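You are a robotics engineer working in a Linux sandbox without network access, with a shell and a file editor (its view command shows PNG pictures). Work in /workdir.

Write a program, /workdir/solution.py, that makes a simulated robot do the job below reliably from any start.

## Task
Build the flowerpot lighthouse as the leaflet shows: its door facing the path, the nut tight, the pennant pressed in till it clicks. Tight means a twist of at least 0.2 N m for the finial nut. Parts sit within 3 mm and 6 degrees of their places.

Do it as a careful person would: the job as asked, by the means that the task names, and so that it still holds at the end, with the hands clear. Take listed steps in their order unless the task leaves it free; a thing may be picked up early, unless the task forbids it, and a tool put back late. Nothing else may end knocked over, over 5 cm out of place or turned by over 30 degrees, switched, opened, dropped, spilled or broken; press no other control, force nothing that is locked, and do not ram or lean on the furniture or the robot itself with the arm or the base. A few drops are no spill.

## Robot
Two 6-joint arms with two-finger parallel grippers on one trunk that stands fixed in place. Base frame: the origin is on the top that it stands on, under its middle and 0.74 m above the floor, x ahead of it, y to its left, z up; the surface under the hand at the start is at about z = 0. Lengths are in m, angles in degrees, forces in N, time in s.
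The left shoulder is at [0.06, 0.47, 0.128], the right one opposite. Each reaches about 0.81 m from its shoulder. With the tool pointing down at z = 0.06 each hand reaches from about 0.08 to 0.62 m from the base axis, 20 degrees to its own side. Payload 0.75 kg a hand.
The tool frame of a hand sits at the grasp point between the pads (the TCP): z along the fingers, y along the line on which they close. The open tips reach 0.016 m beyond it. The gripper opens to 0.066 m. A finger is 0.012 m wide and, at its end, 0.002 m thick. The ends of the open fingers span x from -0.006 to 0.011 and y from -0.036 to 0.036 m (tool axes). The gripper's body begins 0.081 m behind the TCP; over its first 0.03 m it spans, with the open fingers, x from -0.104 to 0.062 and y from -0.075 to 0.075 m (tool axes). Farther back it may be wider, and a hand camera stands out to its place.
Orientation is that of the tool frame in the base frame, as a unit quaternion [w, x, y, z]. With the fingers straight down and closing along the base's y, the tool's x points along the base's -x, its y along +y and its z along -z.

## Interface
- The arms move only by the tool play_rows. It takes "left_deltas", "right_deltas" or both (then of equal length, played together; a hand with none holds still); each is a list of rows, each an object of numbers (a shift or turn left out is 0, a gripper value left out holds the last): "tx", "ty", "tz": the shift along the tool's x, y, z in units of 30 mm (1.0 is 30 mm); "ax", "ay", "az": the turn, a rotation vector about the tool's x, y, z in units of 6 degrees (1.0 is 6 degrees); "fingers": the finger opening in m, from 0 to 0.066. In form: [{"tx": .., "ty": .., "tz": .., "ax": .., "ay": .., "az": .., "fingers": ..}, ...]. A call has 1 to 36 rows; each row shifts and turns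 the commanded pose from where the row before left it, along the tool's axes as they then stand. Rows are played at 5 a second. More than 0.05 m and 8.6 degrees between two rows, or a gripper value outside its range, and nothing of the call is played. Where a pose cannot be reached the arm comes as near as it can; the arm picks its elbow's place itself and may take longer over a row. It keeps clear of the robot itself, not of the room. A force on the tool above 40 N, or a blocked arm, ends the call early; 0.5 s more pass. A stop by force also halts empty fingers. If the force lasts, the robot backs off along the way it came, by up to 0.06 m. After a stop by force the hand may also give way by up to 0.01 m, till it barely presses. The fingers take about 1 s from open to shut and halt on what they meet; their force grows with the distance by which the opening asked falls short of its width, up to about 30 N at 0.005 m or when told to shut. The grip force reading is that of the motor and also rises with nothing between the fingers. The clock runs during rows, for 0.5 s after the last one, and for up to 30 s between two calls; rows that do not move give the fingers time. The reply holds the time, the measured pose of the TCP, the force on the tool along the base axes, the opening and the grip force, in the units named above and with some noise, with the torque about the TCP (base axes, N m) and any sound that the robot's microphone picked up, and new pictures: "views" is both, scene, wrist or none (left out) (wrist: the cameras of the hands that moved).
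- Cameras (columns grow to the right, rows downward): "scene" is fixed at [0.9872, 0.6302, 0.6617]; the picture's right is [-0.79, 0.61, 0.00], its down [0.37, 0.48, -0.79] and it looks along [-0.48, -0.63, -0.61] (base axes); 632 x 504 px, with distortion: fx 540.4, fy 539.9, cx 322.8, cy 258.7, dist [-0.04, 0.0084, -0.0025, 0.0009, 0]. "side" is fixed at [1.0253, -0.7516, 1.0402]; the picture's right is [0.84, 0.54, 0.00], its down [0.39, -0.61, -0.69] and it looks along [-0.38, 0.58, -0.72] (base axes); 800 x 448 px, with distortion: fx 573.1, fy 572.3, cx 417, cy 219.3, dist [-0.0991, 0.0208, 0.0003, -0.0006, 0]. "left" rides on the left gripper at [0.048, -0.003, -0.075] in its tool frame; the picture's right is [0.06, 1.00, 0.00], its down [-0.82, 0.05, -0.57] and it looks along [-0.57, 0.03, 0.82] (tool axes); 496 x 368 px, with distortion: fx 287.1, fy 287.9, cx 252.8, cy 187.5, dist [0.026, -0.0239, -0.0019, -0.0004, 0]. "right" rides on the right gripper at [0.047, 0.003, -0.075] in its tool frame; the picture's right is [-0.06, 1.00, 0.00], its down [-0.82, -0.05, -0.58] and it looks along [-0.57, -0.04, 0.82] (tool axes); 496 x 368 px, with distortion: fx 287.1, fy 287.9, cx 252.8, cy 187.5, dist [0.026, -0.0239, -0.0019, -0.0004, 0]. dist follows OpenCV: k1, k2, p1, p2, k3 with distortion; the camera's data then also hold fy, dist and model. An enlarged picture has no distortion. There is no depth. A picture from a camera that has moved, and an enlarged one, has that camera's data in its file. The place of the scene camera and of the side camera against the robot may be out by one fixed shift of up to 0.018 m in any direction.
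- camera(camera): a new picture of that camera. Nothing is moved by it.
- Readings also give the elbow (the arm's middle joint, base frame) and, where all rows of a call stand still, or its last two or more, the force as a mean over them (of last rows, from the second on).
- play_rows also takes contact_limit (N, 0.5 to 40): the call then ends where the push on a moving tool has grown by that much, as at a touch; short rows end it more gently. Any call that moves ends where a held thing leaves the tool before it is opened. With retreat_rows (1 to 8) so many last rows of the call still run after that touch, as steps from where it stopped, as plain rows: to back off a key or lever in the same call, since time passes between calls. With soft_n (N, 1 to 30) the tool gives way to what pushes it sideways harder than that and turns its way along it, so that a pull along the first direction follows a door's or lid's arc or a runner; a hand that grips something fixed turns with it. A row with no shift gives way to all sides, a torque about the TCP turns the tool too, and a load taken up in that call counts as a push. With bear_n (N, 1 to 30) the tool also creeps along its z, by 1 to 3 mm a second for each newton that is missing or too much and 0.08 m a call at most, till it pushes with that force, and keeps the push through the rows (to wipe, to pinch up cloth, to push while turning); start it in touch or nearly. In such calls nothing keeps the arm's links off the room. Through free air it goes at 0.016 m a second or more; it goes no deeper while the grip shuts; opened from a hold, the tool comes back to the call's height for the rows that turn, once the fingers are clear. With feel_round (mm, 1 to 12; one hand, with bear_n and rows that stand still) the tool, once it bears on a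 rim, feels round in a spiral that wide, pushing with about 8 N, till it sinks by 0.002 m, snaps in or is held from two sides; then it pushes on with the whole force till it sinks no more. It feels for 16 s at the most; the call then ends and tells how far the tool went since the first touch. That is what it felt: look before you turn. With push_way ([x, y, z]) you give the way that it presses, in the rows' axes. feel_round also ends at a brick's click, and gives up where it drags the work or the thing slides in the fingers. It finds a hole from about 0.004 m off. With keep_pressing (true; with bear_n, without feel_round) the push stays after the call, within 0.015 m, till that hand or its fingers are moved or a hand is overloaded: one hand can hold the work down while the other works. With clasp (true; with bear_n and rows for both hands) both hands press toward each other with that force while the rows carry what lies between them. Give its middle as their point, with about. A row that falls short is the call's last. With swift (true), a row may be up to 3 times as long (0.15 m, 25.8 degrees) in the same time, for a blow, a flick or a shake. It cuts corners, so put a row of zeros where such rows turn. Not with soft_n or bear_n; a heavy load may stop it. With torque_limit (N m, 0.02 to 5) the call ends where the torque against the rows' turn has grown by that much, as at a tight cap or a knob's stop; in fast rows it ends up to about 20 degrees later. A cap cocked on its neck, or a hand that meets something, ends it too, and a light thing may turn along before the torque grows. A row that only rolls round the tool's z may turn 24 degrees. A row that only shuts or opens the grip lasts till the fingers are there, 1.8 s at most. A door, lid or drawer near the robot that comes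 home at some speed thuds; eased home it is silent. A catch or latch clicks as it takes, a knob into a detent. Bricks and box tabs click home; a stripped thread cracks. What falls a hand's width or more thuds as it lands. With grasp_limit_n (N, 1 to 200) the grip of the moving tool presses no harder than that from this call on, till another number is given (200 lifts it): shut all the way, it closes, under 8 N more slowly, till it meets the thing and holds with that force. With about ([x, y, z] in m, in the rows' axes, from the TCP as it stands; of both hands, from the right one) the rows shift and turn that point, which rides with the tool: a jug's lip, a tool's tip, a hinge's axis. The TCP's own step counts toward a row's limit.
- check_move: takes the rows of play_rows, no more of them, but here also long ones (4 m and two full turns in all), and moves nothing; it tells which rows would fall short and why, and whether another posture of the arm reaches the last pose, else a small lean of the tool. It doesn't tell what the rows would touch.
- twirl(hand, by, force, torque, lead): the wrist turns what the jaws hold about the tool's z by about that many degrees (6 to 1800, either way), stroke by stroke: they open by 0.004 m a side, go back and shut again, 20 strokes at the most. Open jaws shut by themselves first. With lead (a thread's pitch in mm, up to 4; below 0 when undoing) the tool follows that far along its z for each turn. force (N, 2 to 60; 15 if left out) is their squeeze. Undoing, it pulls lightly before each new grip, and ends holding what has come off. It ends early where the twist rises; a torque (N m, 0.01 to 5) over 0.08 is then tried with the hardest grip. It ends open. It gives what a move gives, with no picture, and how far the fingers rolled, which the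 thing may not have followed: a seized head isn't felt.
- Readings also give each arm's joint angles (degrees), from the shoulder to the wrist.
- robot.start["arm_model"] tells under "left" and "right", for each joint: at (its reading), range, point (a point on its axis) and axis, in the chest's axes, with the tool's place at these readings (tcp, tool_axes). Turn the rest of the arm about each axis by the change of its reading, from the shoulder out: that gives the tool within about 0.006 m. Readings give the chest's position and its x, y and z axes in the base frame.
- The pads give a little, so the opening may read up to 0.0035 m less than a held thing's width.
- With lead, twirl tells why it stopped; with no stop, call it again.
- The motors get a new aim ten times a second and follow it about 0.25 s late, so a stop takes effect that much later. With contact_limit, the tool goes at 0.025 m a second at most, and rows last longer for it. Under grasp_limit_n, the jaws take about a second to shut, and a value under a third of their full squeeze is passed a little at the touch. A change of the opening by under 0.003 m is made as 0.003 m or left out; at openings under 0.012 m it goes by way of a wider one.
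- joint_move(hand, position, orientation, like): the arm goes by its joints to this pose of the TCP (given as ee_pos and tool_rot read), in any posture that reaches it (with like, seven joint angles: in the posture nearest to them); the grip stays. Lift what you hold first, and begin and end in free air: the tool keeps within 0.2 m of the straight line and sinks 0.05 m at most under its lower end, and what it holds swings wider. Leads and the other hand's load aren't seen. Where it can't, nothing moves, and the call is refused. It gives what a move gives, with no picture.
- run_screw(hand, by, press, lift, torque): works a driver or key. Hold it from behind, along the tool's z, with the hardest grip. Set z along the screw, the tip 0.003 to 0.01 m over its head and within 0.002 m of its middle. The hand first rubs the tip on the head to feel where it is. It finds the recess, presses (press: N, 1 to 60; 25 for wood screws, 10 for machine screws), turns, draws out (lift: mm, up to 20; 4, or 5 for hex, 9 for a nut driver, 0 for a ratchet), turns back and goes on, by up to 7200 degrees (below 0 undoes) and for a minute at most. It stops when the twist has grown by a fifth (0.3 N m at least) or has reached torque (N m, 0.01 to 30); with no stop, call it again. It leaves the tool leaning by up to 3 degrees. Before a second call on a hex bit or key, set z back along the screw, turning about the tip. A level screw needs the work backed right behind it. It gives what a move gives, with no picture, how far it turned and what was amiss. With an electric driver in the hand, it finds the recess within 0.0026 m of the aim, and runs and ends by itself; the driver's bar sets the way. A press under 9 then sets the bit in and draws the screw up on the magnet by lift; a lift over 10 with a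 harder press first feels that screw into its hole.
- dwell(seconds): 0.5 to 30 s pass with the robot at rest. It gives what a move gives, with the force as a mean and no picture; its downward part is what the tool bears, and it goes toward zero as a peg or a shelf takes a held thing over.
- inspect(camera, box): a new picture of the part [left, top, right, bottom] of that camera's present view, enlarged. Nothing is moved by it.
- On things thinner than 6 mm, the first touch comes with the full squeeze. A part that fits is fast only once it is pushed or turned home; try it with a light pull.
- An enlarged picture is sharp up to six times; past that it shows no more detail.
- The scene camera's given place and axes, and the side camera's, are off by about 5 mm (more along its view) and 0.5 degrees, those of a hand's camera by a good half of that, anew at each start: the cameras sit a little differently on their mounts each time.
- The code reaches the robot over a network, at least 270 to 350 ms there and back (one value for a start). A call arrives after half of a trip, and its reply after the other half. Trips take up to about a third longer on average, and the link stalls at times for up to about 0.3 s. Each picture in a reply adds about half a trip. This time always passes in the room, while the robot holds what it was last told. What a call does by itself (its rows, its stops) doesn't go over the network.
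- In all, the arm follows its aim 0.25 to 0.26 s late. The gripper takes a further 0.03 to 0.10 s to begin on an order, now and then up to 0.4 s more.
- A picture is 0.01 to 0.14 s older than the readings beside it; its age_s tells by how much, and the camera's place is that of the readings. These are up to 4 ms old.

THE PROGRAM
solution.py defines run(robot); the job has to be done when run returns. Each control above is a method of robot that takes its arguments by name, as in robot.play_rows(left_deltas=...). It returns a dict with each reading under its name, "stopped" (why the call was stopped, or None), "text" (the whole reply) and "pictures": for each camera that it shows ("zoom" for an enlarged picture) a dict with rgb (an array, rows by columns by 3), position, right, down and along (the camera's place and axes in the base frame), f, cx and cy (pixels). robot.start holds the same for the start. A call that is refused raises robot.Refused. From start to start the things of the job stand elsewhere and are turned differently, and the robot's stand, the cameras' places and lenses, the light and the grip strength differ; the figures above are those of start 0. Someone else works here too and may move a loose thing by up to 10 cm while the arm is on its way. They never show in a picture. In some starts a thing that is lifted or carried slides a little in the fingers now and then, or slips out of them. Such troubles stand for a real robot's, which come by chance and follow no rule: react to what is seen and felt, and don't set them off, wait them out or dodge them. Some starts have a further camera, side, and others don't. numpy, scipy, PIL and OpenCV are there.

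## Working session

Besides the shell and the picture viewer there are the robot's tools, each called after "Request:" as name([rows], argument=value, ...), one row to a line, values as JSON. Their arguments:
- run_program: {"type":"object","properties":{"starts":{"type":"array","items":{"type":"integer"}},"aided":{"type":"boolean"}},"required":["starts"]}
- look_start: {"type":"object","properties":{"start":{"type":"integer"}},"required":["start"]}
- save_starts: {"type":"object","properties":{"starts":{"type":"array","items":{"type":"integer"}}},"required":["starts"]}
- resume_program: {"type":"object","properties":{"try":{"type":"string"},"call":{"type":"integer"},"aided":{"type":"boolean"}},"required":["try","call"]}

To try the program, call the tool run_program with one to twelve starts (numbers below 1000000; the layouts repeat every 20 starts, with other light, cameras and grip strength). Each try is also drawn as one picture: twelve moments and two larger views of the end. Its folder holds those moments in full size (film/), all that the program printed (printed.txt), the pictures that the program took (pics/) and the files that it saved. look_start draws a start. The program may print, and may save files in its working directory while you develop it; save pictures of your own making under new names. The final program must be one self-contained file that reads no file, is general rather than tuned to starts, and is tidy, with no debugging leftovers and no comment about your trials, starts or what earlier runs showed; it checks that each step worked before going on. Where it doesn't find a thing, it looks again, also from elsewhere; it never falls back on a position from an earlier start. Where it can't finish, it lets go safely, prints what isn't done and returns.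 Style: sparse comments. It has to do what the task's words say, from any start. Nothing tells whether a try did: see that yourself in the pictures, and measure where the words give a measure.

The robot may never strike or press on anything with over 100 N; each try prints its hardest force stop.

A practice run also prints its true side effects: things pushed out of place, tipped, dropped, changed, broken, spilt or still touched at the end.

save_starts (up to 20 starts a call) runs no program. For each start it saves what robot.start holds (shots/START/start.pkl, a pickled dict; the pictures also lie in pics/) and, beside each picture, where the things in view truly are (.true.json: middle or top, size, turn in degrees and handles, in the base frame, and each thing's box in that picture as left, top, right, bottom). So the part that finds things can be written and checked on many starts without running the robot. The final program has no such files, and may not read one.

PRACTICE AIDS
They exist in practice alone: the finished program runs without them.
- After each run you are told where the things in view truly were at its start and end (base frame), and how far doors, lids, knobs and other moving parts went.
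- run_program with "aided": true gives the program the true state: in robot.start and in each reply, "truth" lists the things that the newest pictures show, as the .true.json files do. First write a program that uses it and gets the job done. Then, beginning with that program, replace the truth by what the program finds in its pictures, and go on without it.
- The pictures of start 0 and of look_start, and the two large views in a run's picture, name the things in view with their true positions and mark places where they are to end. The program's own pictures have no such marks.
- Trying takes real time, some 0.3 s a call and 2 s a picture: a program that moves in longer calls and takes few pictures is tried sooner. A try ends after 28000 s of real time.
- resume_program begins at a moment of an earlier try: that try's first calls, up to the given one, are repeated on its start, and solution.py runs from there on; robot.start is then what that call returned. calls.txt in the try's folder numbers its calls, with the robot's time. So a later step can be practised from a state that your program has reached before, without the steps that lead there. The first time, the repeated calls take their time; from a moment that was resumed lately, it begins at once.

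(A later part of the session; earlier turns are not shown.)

```bash
cd /workdir && ls && wc -l src/*.py && cat build.sh
```

```text
__pycache__
build.sh
dev
l.sh
mont.py
pics
ref
runs
shots
solution.py
src
start0
v.sh
   277 src/a_geom.py
    70 src/b_shapes.py
   455 src/c_vision.py
   301 src/d_arm.py
   217 src/e_room.py
   176 src/f_survey.py
   307 src/g_plan.py
   400 src/h_job.py
  2203 total
#!/bin/bash
# build.sh dev/exp.py -> development build; build.sh -> final build
cd /workdir
if [ -n "$1" ]; then cat src/*.py dev/harness.py $1 > solution.py; else cat src/*.py | grep -v '# DEV$' > solution.py; fi
python3 -m py_compile solution.py && wc -l solution.py
```

```bash
cd /workdir && cat src/h_job.py
```

```text
# ---------------------------------------------------------------- the job

ON_TABLE = np.r_[0.7 * MM, 0.7 * MM, 0.2 * MM, 0.05 * DEG, 0.05 * DEG, 0.3 * DEG]
ON_THREAD = np.r_[0.4 * MM, 0.4 * MM, 0.7 * MM, 0.1 * DEG, 0.1 * DEG, 0.1 * DEG]
PITCH, HARDEST = 1.25 * MM, 200
FORCES = {"base": HARDEST, "nut": 20, "pennant": HARDEST}


class Builder(Survey):
    """Puts the parts together in the leaflet's order."""

    def __init__(self, robot):
        super().__init__(robot)
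        self.steps, self.done, self.plan = {}, [], None

    @property
    def todo(self):
        return [(step, part) for part, step in self.steps.items() if part not in self.done]

    def build(self):
        self.persist(self.survey)
        for step in STEPS:
            self.steps[next(t for t in self.things + self.lost if t.name == step.name and t not in self.steps)] = step
        CHECK(self, "surveyed")  # DEV
        self.finish()

    def finish(self):
        for _ in range(2 * len(STEPS)):
            if not self.todo:
                self.persist(self.inspect)
                if not self.todo:
                    return
            self.persist(self.mount, *self.todo[0])
            CHECK(self, self.done[-1].name)  # DEV

    def persist(self, job, *arguments):
        for attempt in range(7):
            try:
                if attempt:
                    self.recover()
                return job(*arguments)
            except Trouble as trouble:
                print(trouble)
                say("TROUBLE", trouble, traceback.extract_tb(trouble.__traceback__)[1:][-4:] and [f.name for f in traceback.extract_tb(trouble.__traceback__)])  # DEV
        raise Trouble("giving up")

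    def inspect(self):
        for arm in self.arms:
            self.park(arm)
        self.review(self.base.middle)

    def find(self, thing):
        super().find(thing)
        if thing in self.done and thing in self.things and self.seated(thing):
            thing.ride(self.base)
        elif thing in self.done:
            self.done.remove(thing)

    def mount(self, step, part):
        self.review(self.base.middle)
        if part in self.things and not self.seated(part):
            self.review(part.middle)
        for thing in [t for t in self.lost if t is part or t.name == "base"]:
            self.find(thing)
            if thing in self.lost:
                raise Trouble(f"the {thing.name} is nowhere to be seen")
        for _ in range(4):
            if not self.seated(part):
                if part.name in ("tree", "hut", "large"):
                    self.arrange_base()
                self.move(step, part)
        if not self.seated(part):
            raise Trouble(f"the {part.name} does not reach its seat")
        part.ride(self.base)
        if last_touch := {"large": self.face_path, "nut": self.tighten, "pennant": self.press_home}.get(part.name):
            last_touch(part)
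        self.done.append(part)
        say("DONE", part.name, self.offset(part) / MM, tilt_of(part.local) / DEG, yaw_of(part.local) / DEG)  # DEV

    def offset(self, part):
        """Where a part's mouth is, from where it will be when the part is seated."""
        step = self.steps[part]
        return carry(inv(self.base.pose) @ part.pose, UP * step.mouth) - step.seat - UP * step.mouth

    def seated(self, part):
        off, at = self.offset(part), inv(self.base.pose) @ part.pose
        if part.name in ("nut", "pennant"):
            return norm(off[:2]) < 3 * MM and abs(off[2]) < 0.01 and tilt_of(at) < 10 * DEG
        askew = part.name == "hut" and abs(np.sin(yaw_of(at))) > 0.08
        return norm(off[:2]) < 2 * MM and abs(off[2]) < 2 * MM and tilt_of(at) < 4.5 * DEG and not askew

    def guesses(self, thing):
        if thing not in self.done + [part for _, part in self.todo[:1]]:
            return [thing.pose]
        step, spin = self.steps[thing], rz(yaw_of(inv(self.base.pose) @ thing.pose) * (thing.name != "hut"))
        return [thing.pose] + [self.base.pose @ pose(spin, step.seat + UP * z) for z in np.arange(0, step.depth, 7 * MM)]

    # ------------------------------------------------------------ taking and leaving

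    def approach(self, arm, part, grasp, turn):
        self.make_way(arm)
        self.travel(arm, arm.solve(backed(grasp.at(part.pose, turn))), grasp.opening(turn))
        loose = {thing: 2 * ON_TABLE if thing is self.base else spread(1.5, 2) for thing in part.lineage()[::-1]}
        views = self.observe(arm, part.middle, loose, max(part.shape.size * 0.8, 0.06))
        goal = grasp.at(part.pose, turn)
        if part.name == "large":
            find_door(part, views, self.things)
        near = shifted(backed(goal, 0.014), UP * 2 * MM)
        arm.slide(near)
        arm.settle(near, 2 * MM, 3 * MM, 2 * DEG)
        arm.slide(goal)
        arm.settle(goal, 1.2 * MM, 1.5 * MM, 2 * DEG, tries=5)
        say("   at grasp", gap(goal, arm.hand.pose) / spread(1, 1), arm.force)  # DEV

    def seize(self, arm, part, grasp, turn, force):
        arm.grip(0, force)
        say("   shut", arm.opening / MM, grasp.span(turn) / MM, arm.force, PX[0].last[arm.name + "_gripper_force"])  # DEV
        if not -4.5 * MM < arm.opening - grasp.span(turn) < 6 * MM:
            arm.grip(grasp.opening(turn))
            raise Trouble(f"the {part.name} is not between the fingers")
        if part.name == "hut":
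            part.pose = part.pose @ pose(rz(skew(turn)))
        if part.lineage()[-1] is not self.base:
            held = inv(arm.hand.pose) @ part.pose
            part.pose = arm.hand.pose @ shifted(held, -carry(held, UP * grasp.height) * [0, 1, 0])
        part.ride(arm.hand)
        arm.held = part

    def pick(self, part, plan):
        arm, self.plan = plan.arm, plan
        say("PLAN", part.name, arm.name, round(plan.cost, 1), "lean", round(plan.grasp.lean / DEG), plan.grasp.flip, plan.grasp.height / MM, round(plan.turn / DEG), round(plan.end_turn / DEG), plan.end.at[:3, 3] / MM)  # DEV
        part.pose = plan.start.at
        self.approach(arm, part, plan.grasp, plan.turn)
        self.seize(arm, part, plan.grasp, plan.turn, FORCES.get(part.name, 15))

    def let_go(self, arm):
        """Opens the fingers and draws them back."""
        arm.grip(arm.opening + 14 * MM)
        arm.play([arm.aim] * 2)
        if arm.held:
            arm.held.ride(None)
        arm.held = None
        arm.slide(backed(arm.hand.pose))

    def move(self, step, part):
        """Takes a part to its seat, or to a station on the way there."""
        if part.name == "large":
            find_door(part, self.watch(part.middle, 0.06), self.things)
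        seat = seat_place(self.things, part, self.base.pose, step)
        if not (plan := plan_part(self.arms, self.things, part, seat)):
            raise Trouble(f"no hand can take the {part.name}")
        arm = plan.arm
        self.pick(part, plan)
        arm.slide(shifted(arm.hand.pose, UP * plan.start.rise))
        if plan.end is seat:
            self.insert(arm, part, plan.grasp.at(seat.at, plan.end_turn))
        else:
            self.set_down(arm, plan.end.at, plan.grasp.at(plan.end.at, plan.end_turn))
        self.let_go(arm)
        if plan.end is seat and part.name not in ("nut", "pennant") and self.offset(part)[2] < step.depth - 2 * MM:
            part.pose = shifted(part.pose, -UP * self.offset(part)[2])
        self.observe(arm, part.middle, {part: spread(1.5, 2.5), self.base: ON_TABLE}, 0.07)
        say("   left at", self.offset(part) / MM, tilt_of(part.pose) / DEG)  # DEV

    def set_down(self, arm, at, hand):
        """Rests what is held at a pose; the hand's planned pose tells how it is turned."""
        part = arm.held
        self.travel(arm, arm.solve(shifted(hand, UP * 0.04)))
        with contextlib.suppress(Trouble):
            self.observe(arm, part.middle - UP * 0.015, {part: spread(1.5, 3)}, 0.07)
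        held = hand @ part.local
        goal = pose(swing(held[:3, 2], at[:3, 2]) @ held[:3, :3], at[:3, 3]) @ inv(part.local)
        if (q := arm.solve(goal)) is None or self.obstacles(arm).clearance(arm, q, arm.opening) < -MM:
            goal = shifted(hand, UP * max(at[2, 3] - held[2, 3], 0))
        arm.slide(shifted(goal, UP * 7 * MM))
        arm.settle(shifted(goal, UP * 6 * MM), 2 * MM, 2.5 * MM, 1 * DEG)
        arm.lower(goal)

    def insert(self, arm, part, hand):
        """Brings what is held over its seat, lines it up by eye and lets it down."""
        step, base = self.steps[part], self.base
        arrival, self.link.heard = inv(base.pose) @ hand, ""

        def raised(height):
            spin = yaw_of(arrival @ part.local)
            right = np.round(spin / np.pi) * np.pi if part.name == "hut" else 0
            if part.name in ("hut", "large", "pennant") and abs(spin - right) < 12 * DEG:
                spin = right
            return base.pose @ pose(rz(spin), step.seat + UP * height) @ inv(part.local)

        def look(sigma):
            point = carry(base.pose, step.seat + UP * (self.offset(part)[2] + part.shape.middle[2] / 2))
            self.observe(arm, point, {part: sigma, base: ON_TABLE})
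            say("   seen", (self.offset(part) - UP * step.depth) / MM, tilt_of(part.pose) / DEG, arm.force)  # DEV

        self.travel(arm, arm.solve(raised(step.depth + step.mouth + 0.02)))
        look(spread(1.5, 3))
        if (q := arm.solve(raised(0))) is None or self.obstacles(arm).clearance(arm, q, arm.opening) < -2 * MM:
            raise Trouble(f"the {part.name} sits badly in the fingers")
        for _ in range(9):
            if self.offset(part)[2] > step.depth + 10 * MM:
                arm.slide(raised(step.depth + 6 * MM))
            arm.settle(raised(step.depth + 4 * MM), 0.5 * MM, 2 * MM, 1.2 * DEG, carry(part.pose, UP * step.mouth))
            look(spread(0.5, 1))
            if norm(self.offset(part)[:2]) > 1 * MM:
                continue
            arm.slide(raised(step.depth - 10 * MM), 4 * MM, learn=0)
            look(spread(1, 2))
            if self.offset(part)[2] < step.depth - (0.5 * MM if part.name in ("nut", "pennant") else 3 * MM):
                break
            arm.slide(shifted(arm.hand.pose, UP * 5 * MM))
        else:
            raise Trouble(f"the {part.name} does not go in")
        if part.name == "nut":
            self.start_thread(arm, part)
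        elif part.name == "pennant":
            self.push(arm, 9)
        elif step.depth < 0.02:
            arm.slide(raised(-3 * MM), 3 * MM, learn=0)
        else:
            arm.slide(raised(5 * MM), learn=0)
            arm.lower(raised(0))
        say("   seat", self.offset(part) / MM, arm.force)  # DEV

    def arrange_base(self):
        """Carries the base, by its rod, to where both hands reach it well."""
        base = self.base
        for _ in range(3):
            if not (plan := plan_base(self.arms, self.things, base, [t for t in self.todo if t[1] in self.things])):
                return
            arm, bias = plan.arm, plan.arm.bias
            self.pick(base, plan)
            way = [at @ inv(base.local) for at in base_way(base.pose, plan.end.at)]
            lifted = shifted(arm.hand.pose, UP * BASE_LIFT)
            arm.bear(UP * 6)
            arm.slide(lifted, 4 * MM)
            arm.settle(lifted, 4 * MM, 3 * MM, 2 * DEG)
            say("   lifted", gap(lifted, arm.hand.pose) / spread(1, 1), arm.force)  # DEV
            arm.follow(list(itertools.accumulate(way, lambda q, M: arm.chain.refine(M, q), initial=arm.q))[1:])
            arm.lower(plan.end.at @ inv(base.local))
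            arm.bear(np.zeros(3))
            arm.bias = bias
            self.let_go(arm)
            lay_flat(base, [])
            self.observe(arm, base.middle, {base: spread(3, 2) * FLAT}, 0.14)
            say("   base", gap(plan.end.at, base.pose) / spread(1, 1))  # DEV

    # ------------------------------------------------------------ turning and pressing

    def stroke(self, part):
        """Turns a part on the rod, by one stroke, toward the way that the leaflet shows."""
        arm, grasp, turn, most = plan_stroke(self.arms, grasps(part.name), self.things, part, -yaw_of(part.local))
        self.approach(arm, part, grasp, turn)
        M, axis, angle = arm.hand.pose, part.pose[:3, 3], np.clip(-yaw_of(part.local), *sorted((0, most)))
        say("STROKE", part.name, arm.name, round(grasp.lean / DEG), grasp.flip, round(most / DEG), round(angle / DEG, 1))  # DEV
        self.seize(arm, part, grasp, turn, 15)
        arm.swivel(M, axis, angle)
        arm.settle(turned_about(M, rz(angle), axis), 1.5 * MM, 3 * MM, 0.8 * DEG, tries=3)
        self.let_go(arm)
        part.ride(self.base)
        part.local = pose(rz(yaw_of(part.local)), self.steps[part].seat)
        return self.observe(arm, part.middle, {self.base: 2 * ON_TABLE, part: spread(1, 3)}, 0.08)

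    def face_path(self, pot):
        views = self.watch(pot.middle, 0.06)
        for _ in range(10):
            if not find_door(pot, views, self.things):
                door = carry(pot.pose, DOOR_MIDLINE[3])
                arm, q = self.vantage(door, -pot.pose[:3, 1])
                self.make_way(arm)
                self.travel(arm, q, WIDE)
                views = views + self.observe(arm, pot.middle, {self.base: ON_TABLE, pot: spread(0.5, 0.5)})
                views = [view.frozen() for view in views]
            elif abs(yaw_of(pot.local)) > 2.5 * DEG:
                views = self.stroke(pot)
            else:
                return
        raise Trouble("the door does not face the path")

    def start_thread(self, arm, nut):
        """Gives the nut its first stroke while it is still held."""
        _, grasp, turn, angle = plan_stroke([arm], [self.plan.grasp], self.things, nut, -np.pi)
        M, axis = arm.hand.pose, nut.pose[:3, 3]
        back = wrap(turn - yaw_of(inv(nut.local) @ inv(grasp.hand)))
        arm.swivel(M, axis, back, MM, learn=0)
        arm.swivel(turned_about(M, rz(back), axis), axis, angle, 3 * MM, learn=0)
        say("   first stroke", round(back / DEG), round(angle / DEG))  # DEV

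    def wind(self, arm, nut, M, angle):
        """One stroke on the nut; tells whether it held against the pads or took the base along."""
        axis, yaw, pieces = nut.pose[:3, 3], yaw_of(self.base.pose), 1 if self.offset(nut)[2] > 1.2 * MM else 4
        arm.grip(0, HARDEST)
        openings, dragged = [arm.opening], False
        if not 20 * MM < arm.opening < 29 * MM:
            raise Trouble("the nut is not between the fingers")
        for k in range(pieces):
            arm.swivel(turned_about(M, rz(angle * k / pieces), axis), axis, angle / pieces, learn=0)
            openings.append(arm.opening)
            if pieces > 1:
                self.observe(arm, self.base.middle, {self.base: ON_TABLE * [2, 2, 1, 1, 1, 10]}, 0.14)
                if dragged := wrap(yaw - yaw_of(self.base.pose)) > 8 * DEG:
                    break
        say("   wind", self.offset(nut) / MM, np.array(openings) / MM, round(wrap(yaw_of(self.base.pose) - yaw) / DEG, 1), arm.force, arm.moment * 100, TRUE("nut"), TRUE("base"))  # DEV
        arm.grip(0.039)
        arm.swivel(turned_about(M, rz(angle * (k + 1) / pieces), nut.pose[:3, 3]), nut.pose[:3, 3], -angle * (k + 1) / pieces)
        return pieces > 1 and (dragged or np.max(openings - np.minimum.accumulate(openings)) > 0.6 * MM)

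    def tighten(self, nut):
        nut.local = pose(p=UP * nut.local[2, 3])
        arm, grasp, turn, angle = plan_stroke(self.arms, grasps("nut"), self.things, nut, -np.pi)
        say("WIND", arm.name, round(grasp.lean / DEG), grasp.flip, grasp.height / MM, round(angle / DEG))  # DEV
        heading, start, refusals = yaw_of(nut.pose) + turn, self.offset(nut)[2], 0
        self.approach(arm, nut, grasp, turn)
        for strokes in itertools.count(1):
            nut.local = pose(p=UP * nut.local[2, 3])
            M = grasp.at(pose(p=nut.pose[:3, 3]), heading)
            arm.settle(M, 0.8 * MM, 2 * MM, 3 * DEG, tries=3)
            refusals += self.wind(arm, nut, M, angle)
            if refusals == 2:
                return self.let_go(arm)
            self.observe(arm, nut.middle - UP * 0.02, {self.base: 2 * ON_TABLE, nut: ON_THREAD})
            if strokes * -angle / (2 * np.pi) * PITCH > start - self.offset(nut)[2] + 3 * MM:
                raise Trouble("the nut does not get tighter")

    @property
    def clicked(self):
        return "snap" in self.link.heard or "click" in self.link.heard

    def push(self, arm, most):
        """Presses down ever harder, till a click, a slip or that force."""
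        start, rest = arm.hand.pose, arm.force[2]
        for force in np.arange(3, most + 12, 2):
            arm.bear(-UP * force)
            slip = gap(start, arm.hand.pose)
            say("   push", force, slip / spread(1, 1), arm.force, self.link.heard)  # DEV
            if self.clicked or arm.force[2] - rest > most or norm(slip[:2]) > 4 * MM or slip[2] < -14 * MM:
                break
        arm.bear(np.zeros(3))

    def press_home(self, pennant):
        for _ in range(4):
            if abs(yaw_of(pennant.local)) > 3.5 * DEG and not self.clicked:
                self.stroke(pennant)
        if self.clicked:
            return
        CHECK(self, "flag")  # DEV
        arm, heading = plan_press(self.arms, pennant)
        self.make_way(arm)
        self.travel(arm, arm.solve(pressing(pennant, heading, 0.03)), 0)
        for height in (8 * MM, 3 * MM):
            self.observe(arm, pennant.middle, {self.base: ON_TABLE, pennant: spread(1, 1)})
            arm.slide(pressing(pennant, heading, height))
            arm.settle(pressing(pennant, heading, height), 0.6 * MM, 2 * MM)
        arm.lower(pressing(pennant, heading, 0))
        self.push(arm, 32)
        arm.slide(shifted(arm.hand.pose, UP * 0.03))
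        if not self.clicked:
            raise Trouble("the pennant has not clicked")

    # ------------------------------------------------------------ after trouble

    def give_back(self, arm):
        """Leaves what is held on the rod, on the table or where it came from."""
        part, plan = arm.held, self.plan
        arm.grip(0)
        if arm.opening < 3 * MM:
            arm.held = None
            self.lose(part)
            arm.slide(shifted(arm.hand.pose, UP * np.clip(0.12 - arm.hand.pose[2, 3], 0.01, 0.06)))
            return
        if part is self.base:
            arm.lower(shifted(arm.hand.pose, -UP * part.pose[2, 3]))
        elif norm(self.offset(part)[:2]) > 4 * MM or self.offset(part)[2] > self.steps[part].depth - MM:
            arm.slide(shifted(arm.hand.pose, UP * 0.02))
            self.set_down(arm, plan.start.at, plan.grasp.at(plan.start.at, plan.turn))
        self.let_go(arm)

    def recover(self):
        """Gets both hands empty and clear."""
        for arm in self.arms:
            arm.bear(np.zeros(3))
            if arm.held:
                self.give_back(arm)
            elif self.obstacles(arm).clearance(arm, arm.q, arm.opening) < 8 * MM:
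                self.let_go(arm)
        for arm in self.arms:
            self.park(arm)


def run(robot):
    builder = Builder(robot)
    try:
        builder.build()
    except Trouble:
        with contextlib.suppress(Trouble):
            builder.recover()
    if missing := [step.name for step, _ in builder.todo] if builder.steps else PARTS:
        print("Not done:", ", ".join(missing))
```

```bash
cd /workdir && cat src/g_plan.py
```

```text
# ---------------------------------------------------------------- choosing grasps

GRIPS = {  # height of the pads on the part and its width there, in mm
    "large": [(54, 56)], "medium": [(46, 49)], "small": [(38, 42)], "spacer": [(26, 19), (19, 19)],
    "saucer": [(10, 58), (4, 58)], "bead": [(15, 23), (11, 23)], "tube": [(22, 38.4), (16, 38.4)],
    "roof": [(10, 50), (5, 50)], "tree": [(25, 26)], "nut": [(10, 26), (6, 26)],
    "pennant": [(17, 13), (14, 13), (20, 13), (4, 7.8)], "hut": [(18, 49), (12, 49)],
    "base": [(190, 7.8), (130, 7.8)],
}
TURNS = np.arange(36) * 10 * DEG
STANDOFF, TIGHT, BASE_LIFT = 0.05, 0.8 * MM, 0.016
Step = collections.namedtuple("Step", "name seat depth mouth")
Carry = collections.namedtuple("Carry", "cost arm grasp start end turn end_turn")
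LYING = {"pennant": [(-0.2, 1, 0), (-0.2, -1, 0)], "hut": [(1, 0, 0), (0, 1, 0)], "tree": [(1, 0, -0.3)],
         "nut": [(1, 0, 0)]} | dict.fromkeys(("large", "medium", "small"), [(1, 0, -0.22)])
# seat on the base, travel from first engaging to the seat, height of the engaging mouth on the part; in mm
STEPS = [Step(name, *(np.array(x) * MM for x in sizes)) for name, *sizes in (
    ("tree", (-69.5, -18.5, 12.5), 10, 0), ("hut", (71, -12, 22.5), 9, 0), ("large", (0, 0, 22.8), 150, 57),
    ("spacer", (0, 0, 84.8), 145, 0), ("medium", (0, 0, 73.8), 107, 49), ("spacer", (0, 0, 127.8), 102, 0),
    ("small", (0, 0, 124.8), 64, 41), ("saucer", (0, 0, 170.8), 59, 0), ("bead", (0, 0, 175.3), 55, 0),
    ("tube", (0, 0, 175.3), 55, 0), ("roof", (0, 0, 204.3), 26, 0), ("nut", (0, 0, 221.5), 8.5, 0),
    ("pennant", (0, 0, 236.5), 11, 0))]


class Grasp:
    """A way to hold a part: a hand pose in the part's frame, still free to turn about the part's axis."""

    def __init__(self, name, height, width, lean, flip, depth):
        self.name, self.height, self.width = name, height * MM, width * MM
        self.lean, self.flip = lean * DEG, flip  # DEV
        self.hand = (leaning(UP * height * MM, 0, lean * DEG) @ pose(rz(np.pi * flip))
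                     @ pose(p=(-3.4 * MM, 0, -depth * MM)))
        self.cost = 0.6 * flip + 0.15 * (depth - 10) + 0.7 * ((height, width) != GRIPS[name][0])

    def at(self, M, turn):
        return M @ pose(rz(turn)) @ self.hand

    def span(self, turn):
        return 32 * MM if self.name == "hut" and abs(np.sin(turn)) > 0.7 else self.width

    def opening(self, turn):
        spare = {"pennant": 9 * MM, "hut": 17 * MM + abs(skew(turn)) * 0.045}.get(self.name, 13 * MM)
        return min(self.span(turn) + spare, WIDE)


def skew(turn):
    return wrap(4 * turn) / 4


@functools.cache
def grasps(name):
    return [Grasp(name, *grip, lean, flip, depth) for grip in GRIPS[name] for flip in (0, 1)
            for lean in (0, 15, 30, 40, 47, 52, 56, 60, 66, 75, 90, 105, 120, 132, 144, 160) for depth in (10, 14)]


def strain(q):
    """How awkward postures are."""
    _, _, elbow, roll, bend, twist = np.moveaxis(q, -1, 0) / DEG
    over = [(50 - elbow) / 10, (22 - abs(bend)) / 10, (bend - 105) / 8, (-bend - 85) / 8, (abs(twist) - 145) / 10]
    return np.nan_to_num(np.sum(np.maximum(over, 0) ** 2, 0) + (roll / 100) ** 2, nan=np.inf)


def backed(M, distance=STANDOFF):
    return M @ pose(p=(0, 0, -distance))


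class Visit:
    """The cost of a hand coming to a part that rests at a place, and lifting it, for each turn of a grasp."""

    def __init__(self, arm, grasp, place):
        self.arm, self.grasp, self.place, self.checked = arm, grasp, place, set()
        M = grasp.at(place.at, place.turns)
        self.q = arm.chain.solve(np.array([M, backed(M, 0.02), backed(M)]
                                          + [shifted(M, UP * place.rise * share) for share in (0.25, 0.5, 1)]))
        self.cost = strain(self.q).max(0) + 0.003 * (np.ptp(self.q, axis=0) / DEG / 4).max(1) ** 2
        self.cost += 20 * M[:, 2, 2].clip(0) ** 2 + (grasp.name == "hut") * (skew(TURNS) / (11 * DEG)) ** 2
        self.cost[np.isnan(self.cost) | (grasp.name == "hut") & (np.abs(skew(TURNS)) > 25 * DEG)] = np.inf

    def check(self, k):
        self.checked.add(k)
        least, opening = 10 * MM, self.grasp.opening(self.place.turns[k])
        for n, spare in enumerate(np.array([0, 1, 4, 1, 1, 4]) * MM):
            if least > TIGHT:
                least = self.place.obstacles[n > 2].clearance(self.arm, self.q[n, k], opening, None, least + spare,
                                                              TIGHT + spare) - spare
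        self.cost[k] += (2 * MM / least) ** 2 if least > TIGHT else np.inf


class Place:
    """A pose of a part among the other things, and how far the part has to rise to leave it."""

    def __init__(self, things, part, at, rise=0.05):
        self.name, self.at, self.rise, self.visits = part.name, at, rise, {}
        others = [thing for thing in things if thing is not part]
        self.obstacles = Obstacles([*others, Frame(at, part.shape)]), Obstacles(others)
        level = np.arctan2(at[2, 1], at[2, 0]) * (part.name != "hut" and abs(at[2, 2]) < 0.8)
        self.turns = TURNS + wrap(36 * level) / 36

    def visit(self, arm, grasp):
        if (arm, grasp) not in self.visits:
            self.visits[arm, grasp] = Visit(arm, grasp, self)
        return self.visits[arm, grasp]


def best_pair(start, end, between, limit):
    """The cheapest turns of a grasp at both ends of a carry; clearances are checked only as they matter."""
    while True:
        total = start.cost[:, None] + end.cost + between
        a, b = np.unravel_index(np.argmin(total), total.shape)
        if not total[a, b] < limit:
            return None
        if b not in end.checked:
            end.check(b)
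        elif a not in start.checked:
            start.check(a)
        else:
            return total[a, b], start.place.turns[a], end.place.turns[b]


def turn_costs(end):
    """What it costs that a part arrives turned about its own axis."""
    turn = np.abs(wrap(TURNS[None] - TURNS[:, None]))
    if end.name == "hut":
        return np.where((np.sin(turn) < 0.5) & (np.abs(skew(TURNS)) < 0.01), 0, np.inf)
    if end.name == "base" or end.name == "pennant" and tilt_of(end.at) > 45 * DEG:
        return np.where(turn < 0.01, 0, np.inf)
    return turn * {"large": 0.5, "pennant": 0.2}.get(end.name, 0)


def plan_carry(arms, starts, end, limit):
    """The cheapest way to carry a part to a place, or None."""
    best, options, between = None, [], turn_costs(end)
    for arm, start in itertools.product(arms, starts):
        if max(arm.reach(start.at), arm.reach(end.at)) < 0.82:
            known, new = sorted((start, end), key=lambda place: -len(place.visits))
            for grasp in grasps(end.name):
                if (bound := grasp.cost + known.visit(arm, grasp).cost.min()) < limit:
                    options.append((bound + new.visit(arm, grasp).cost.min(), arm, grasp, start))
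    for bound, arm, grasp, start in sorted(options, key=lambda o: o[0]):
        if bound < limit and (pair := best_pair(start.visit(arm, grasp), end.visit(arm, grasp), between,
                                                limit - grasp.cost)):
            best = Carry(pair[0] + grasp.cost, arm, grasp, start, end, *pair[1:])
            limit = best.cost - 0.15
    return best


def places(things, part):
    """Where a part is now; one that lies and has two like ends may be taken either way round."""
    base = next(thing for thing in things if thing.name == "base")
    on_rod = part is not base and norm((part.middle - base.middle)[:2]) < 0.015
    poses = [part.pose] + [flipped(part)] * bool(part.name in TWO_ENDED and tilt_of(part.pose) > 45 * DEG)
    skin = carry(part.pose, part.shape.skin(3 * MM)[0])
    sunk = np.clip(-min([skin[:, 2].min()] + [t.distance(skin).min() for t in things if t.name == "board"]), 0, 2 * MM)
    return [Place(things, part, shifted(at, UP * sunk), max(0.25 - at[2, 3], 0.03) if on_rod else 0.05) for at in poses]


def seat_place(things, part, base, step):
    return Place(things, part, base @ pose(p=step.seat), step.depth + step.mouth + 0.02)


def stations(arms, things, part, goal, ups):
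    """Free places to put a part down at, for a new grasp or the other hand; the handiest first."""
    spots, radius = grid((0.3, 0.66), (-0.42, 0.42), 0.015), norm(part.shape.box[1, :2])
    others = [thing for thing in things if thing is not part]
    floors = np.array([floor_under(spots + rz(a) @ (radius + 4 * MM, 0, 0), others) for a in np.arange(8) * np.pi / 4])
    spots[:, 2] = floors[0]
    room = np.min([t.distance(spots + UP * 0.02) if t.name != "base" else
                   norm((spots[:, None] - carry(t.pose, FITTINGS))[..., :2], axis=2).min(1) - 5 * MM
                   for t in others if t.name != "board"], 0) - radius
    cost = 0.5 * norm(spots - part.middle, axis=1) + (0.03 / room.clip(1e-3, 0.12)) ** 2
    for point in (part.middle, goal.at[:3, 3]):
        reach = np.array([norm((spots - arm.shoulder)[:, :2], axis=1) for arm in arms])
        strains = np.maximum(np.abs(reach - 0.5) - 0.1, 0) ** 2 * 200
        cost += (strains + [[max(arm.reach(pose(p=point)) - 0.6, 0) ** 2 * 200] for arm in arms]).min(0)
    cost[(np.ptp(floors, axis=0) > 0) | (room < 0.012)] = np.inf
    rests = [rz(turn) @ swing(unit(np.array(up, float)), UP) for up in ups
             for turn in TURNS[:36 if up[2] < 1 else 18 if part.name == "hut" else 1:3]]
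    for _ in range(14 if len(rests) < 12 else 6):
        if np.isfinite(cost.min()):
            spot = spots[np.argmin(cost)]
            cost += 3 * np.exp(-norm(spots - spot, axis=1) ** 2 / 0.03 ** 2)
            for R in rests:
                yield Place(things, part, pose(R, spot + lowest(part.shape, R)))


def plan_part(arms, things, part, goal):
    """The first carry on a part's way to its goal; that may lead to a station. None if it cannot be taken."""
    starts, nearer = places(things, part), None
    best = plan_carry(arms, starts, goal, 25)
    limit = (best.cost if best else 40) - (8 if part.name == "tree" else 4)
    for ups in ([UP] * (part.name != "pennant"), LYING.get(part.name, [])):
        for station in stations(arms, things, part, goal, ups) if limit > 1 else ():
            if limit > 1 and (first := plan_carry(arms, starts, station, limit)):
                nearer = nearer or first
                if second := plan_carry(arms, [station], goal, limit - first.cost):
                    best, limit = first, first.cost + second.cost - 1
                    say("   via", np.round(station.at[:3, 3], 2), round(tilt_of(station.at) / DEG), first.cost, second.arm.name, second.cost)  # DEV
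        limit -= 3
    return best or nearer


def plan_stroke(arms, choices, things, part, angle):
    """The grasp that turns a part on the rod farthest toward an angle."""
    place, options = Place(things, part, part.pose, 3 * MM), []
    steps = int(np.sign(angle)) * np.arange(min(int(abs(angle) / (10 * DEG)) + 2, 12))
    for arm, grasp in itertools.product(arms, choices):
        visit = place.visit(arm, grasp)
        for k in np.flatnonzero(visit.cost < 6):
            run = (k + steps) % 36
            smooth = (visit.cost[run[1:]] < 6) & (np.abs(np.diff(visit.q[0, run], axis=0)).max(1) < 35 * DEG)
            options += [(2 * grasp.cost + visit.cost[run[:n + 1]].max() - n, visit, run[:n + 1])
                        for n in range(1, np.cumprod(smooth).sum() + 1)]

    @functools.cache
    def free(visit, k):
        opening = visit.grasp.opening(0)
        return all(place.obstacles[1].clearance(visit.arm, q, opening, None, 3 * MM, 2 * MM) > 2 * MM
                   for q in visit.q[:3, k])

    for _, visit, run in sorted(options, key=lambda o: o[0]):
        if all(free(visit, k) for k in run):
            if run[0] not in visit.checked:
                visit.check(run[0])
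            if visit.cost[run[0]] < np.inf:
                return visit.arm, visit.grasp, place.turns[run[0]], steps[len(run) - 1] * 10 * DEG
    raise Trouble(f"no hand can turn the {part.name}")


def pressing(pennant, heading, height):
    """The hand pose that has the groove between the shut fingers level over the pennant's mast."""
    top = carry(pennant.pose, UP * pennant.shape.box[1, 2])
    return leaning(top + UP * height, heading, 78 * DEG) @ pose(p=(-11.3 * MM, 0, -MM))


def plan_press(arms, pennant):
    options = [(strain(arm.chain.solve(pressing(pennant, heading, 0))) + abs(wrap(heading - arm.bearing(pennant.middle))),
                arm, heading) for arm in arms for heading in TURNS]
    return min(options, key=lambda o: o[0])[1:]


def base_clearance(things, at, lifted=0):
    """How far the rim of the base's plate stays from the other things."""
    rim = carry(at, PLATE_RIM) + UP * lifted
    return min(t.distance(rim).min() + 0.01 * (t.name == "board") for t in things
               if t.lineage()[-1].name != "base" and not (lifted and t.name == "board"))


def base_way(start, end):
    turn = wrap(yaw_of(end) - yaw_of(start))
    return [pose(rz(yaw_of(start) + turn * t), start[:3, 3] + (end - start)[:3, 3] * t + UP * BASE_LIFT)
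            for t in eased(max(abs(turn) / (3 * DEG), norm((end - start)[:3, 3]) / (6 * MM)))]


def plan_base_carry(arms, things, base, end):
    way, rest = base_way(base.pose, end)[::2], [t for t in things if t.lineage()[-1] is not base]
    if min(base_clearance(things, at, MM) for at in way) > 4 * MM:
        start, end = (Place(rest, base, at, 2 * BASE_LIFT) for at in (base.pose, end))
        for arm in sorted(arms, key=lambda a: a.reach(base.pose)):
            if plan := plan_carry([arm], [start], end, 8):
                postures = arm.chain.solve(np.array([plan.grasp.at(at, plan.turn) for at in way]))
                if (np.abs(np.diff(postures, axis=0)).max(initial=0) < 30 * DEG and strain(postures).max() < 10
                        and min(start.obstacles[1].clearance(arm, q, 0.01) for q in postures) > 2 * MM):
                    return plan


def plan_base(arms, things, base, todo):
    """The carry that brings the base to where the remaining (step, part) are easiest; None if it may stay."""
    here, rest = base.pose, [t for t in things if t.lineage()[-1] is not base]
    riders = [t for t in things if t.parent is base]

    def guess(at):
        cost = 0
        for step, part in todo:
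            arm, seat = min(arms, key=lambda a: a.reach(part.pose)), at @ pose(p=step.seat)
            behind = unit((seat - at)[:2, 3]) @ unit(at[:2, 3] - arm.shoulder[:2] * [1, 1.5])
            cost += 100 * max(arm.reach(at) - 0.58, 0) ** 2 + 4 * max(behind - 0.1, 0) * bool(step.seat[0])
        return cost

    def trial(at, limit):
        cost, stood = 0, [*rest, Frame(at, base.shape, "base"), *(Frame(at @ t.local, t.shape) for t in riders)]
        for step, part in todo:
            if step.name in ("tree", "hut", "large", "saucer") and cost < limit:
                plan = plan_carry(arms, starts[part], seat_place(stood, part, at, step), min(14, limit - cost))
                cost += plan.cost if plan else 14
                stood = [t for t in stood if t is not part] + [Frame(at @ pose(p=step.seat), part.shape)]
        return cost

    starts = {part: places(things, part) for _, part in todo}
    best, least, options = None, guess(here) + trial(here, np.inf) - 2.5, []
    front = max(carry(here, PLATE_RIM)[:, 0].max(), 0.68)
    for shift, turn in itertools.product(grid((-0.12, 0.031), (-0.09, 0.121), 0.015), np.arange(-100, 101, 10) * DEG):
        at = pose(rz(yaw_of(here) + turn), (here[:3, 3] + shift) * [1, 1, 0])
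        if (cost := guess(at) + 0.7 * abs(turn) + 5 * norm(shift)) < least and carry(at, PLATE_RIM)[:, 0].max() < front:
            if (clear := base_clearance(things, at)) > 0.016:
                options.append((cost + (0.016 / min(clear, 0.04)) ** 3, at, np.r_[shift / 0.03, turn / 0.25]))
    order, moves = (np.array([option[k] for option in options]) for k in (0, 2))
    for _ in range(min(40, len(options))):
        k = np.argmin(order)
        cost, at, _ = options[k]
        order += 2 * np.exp(-np.sum((moves - moves[k]) ** 2, 1))
        order[k] = np.inf
        if cost < least and (cost := cost + trial(at, least - cost)) < least:
            if (plan := plan_base_carry(arms, things, base, at)) and cost + plan.cost / 2 < least:
                best, least = plan, cost + plan.cost / 2 - 0.5
    return best
```

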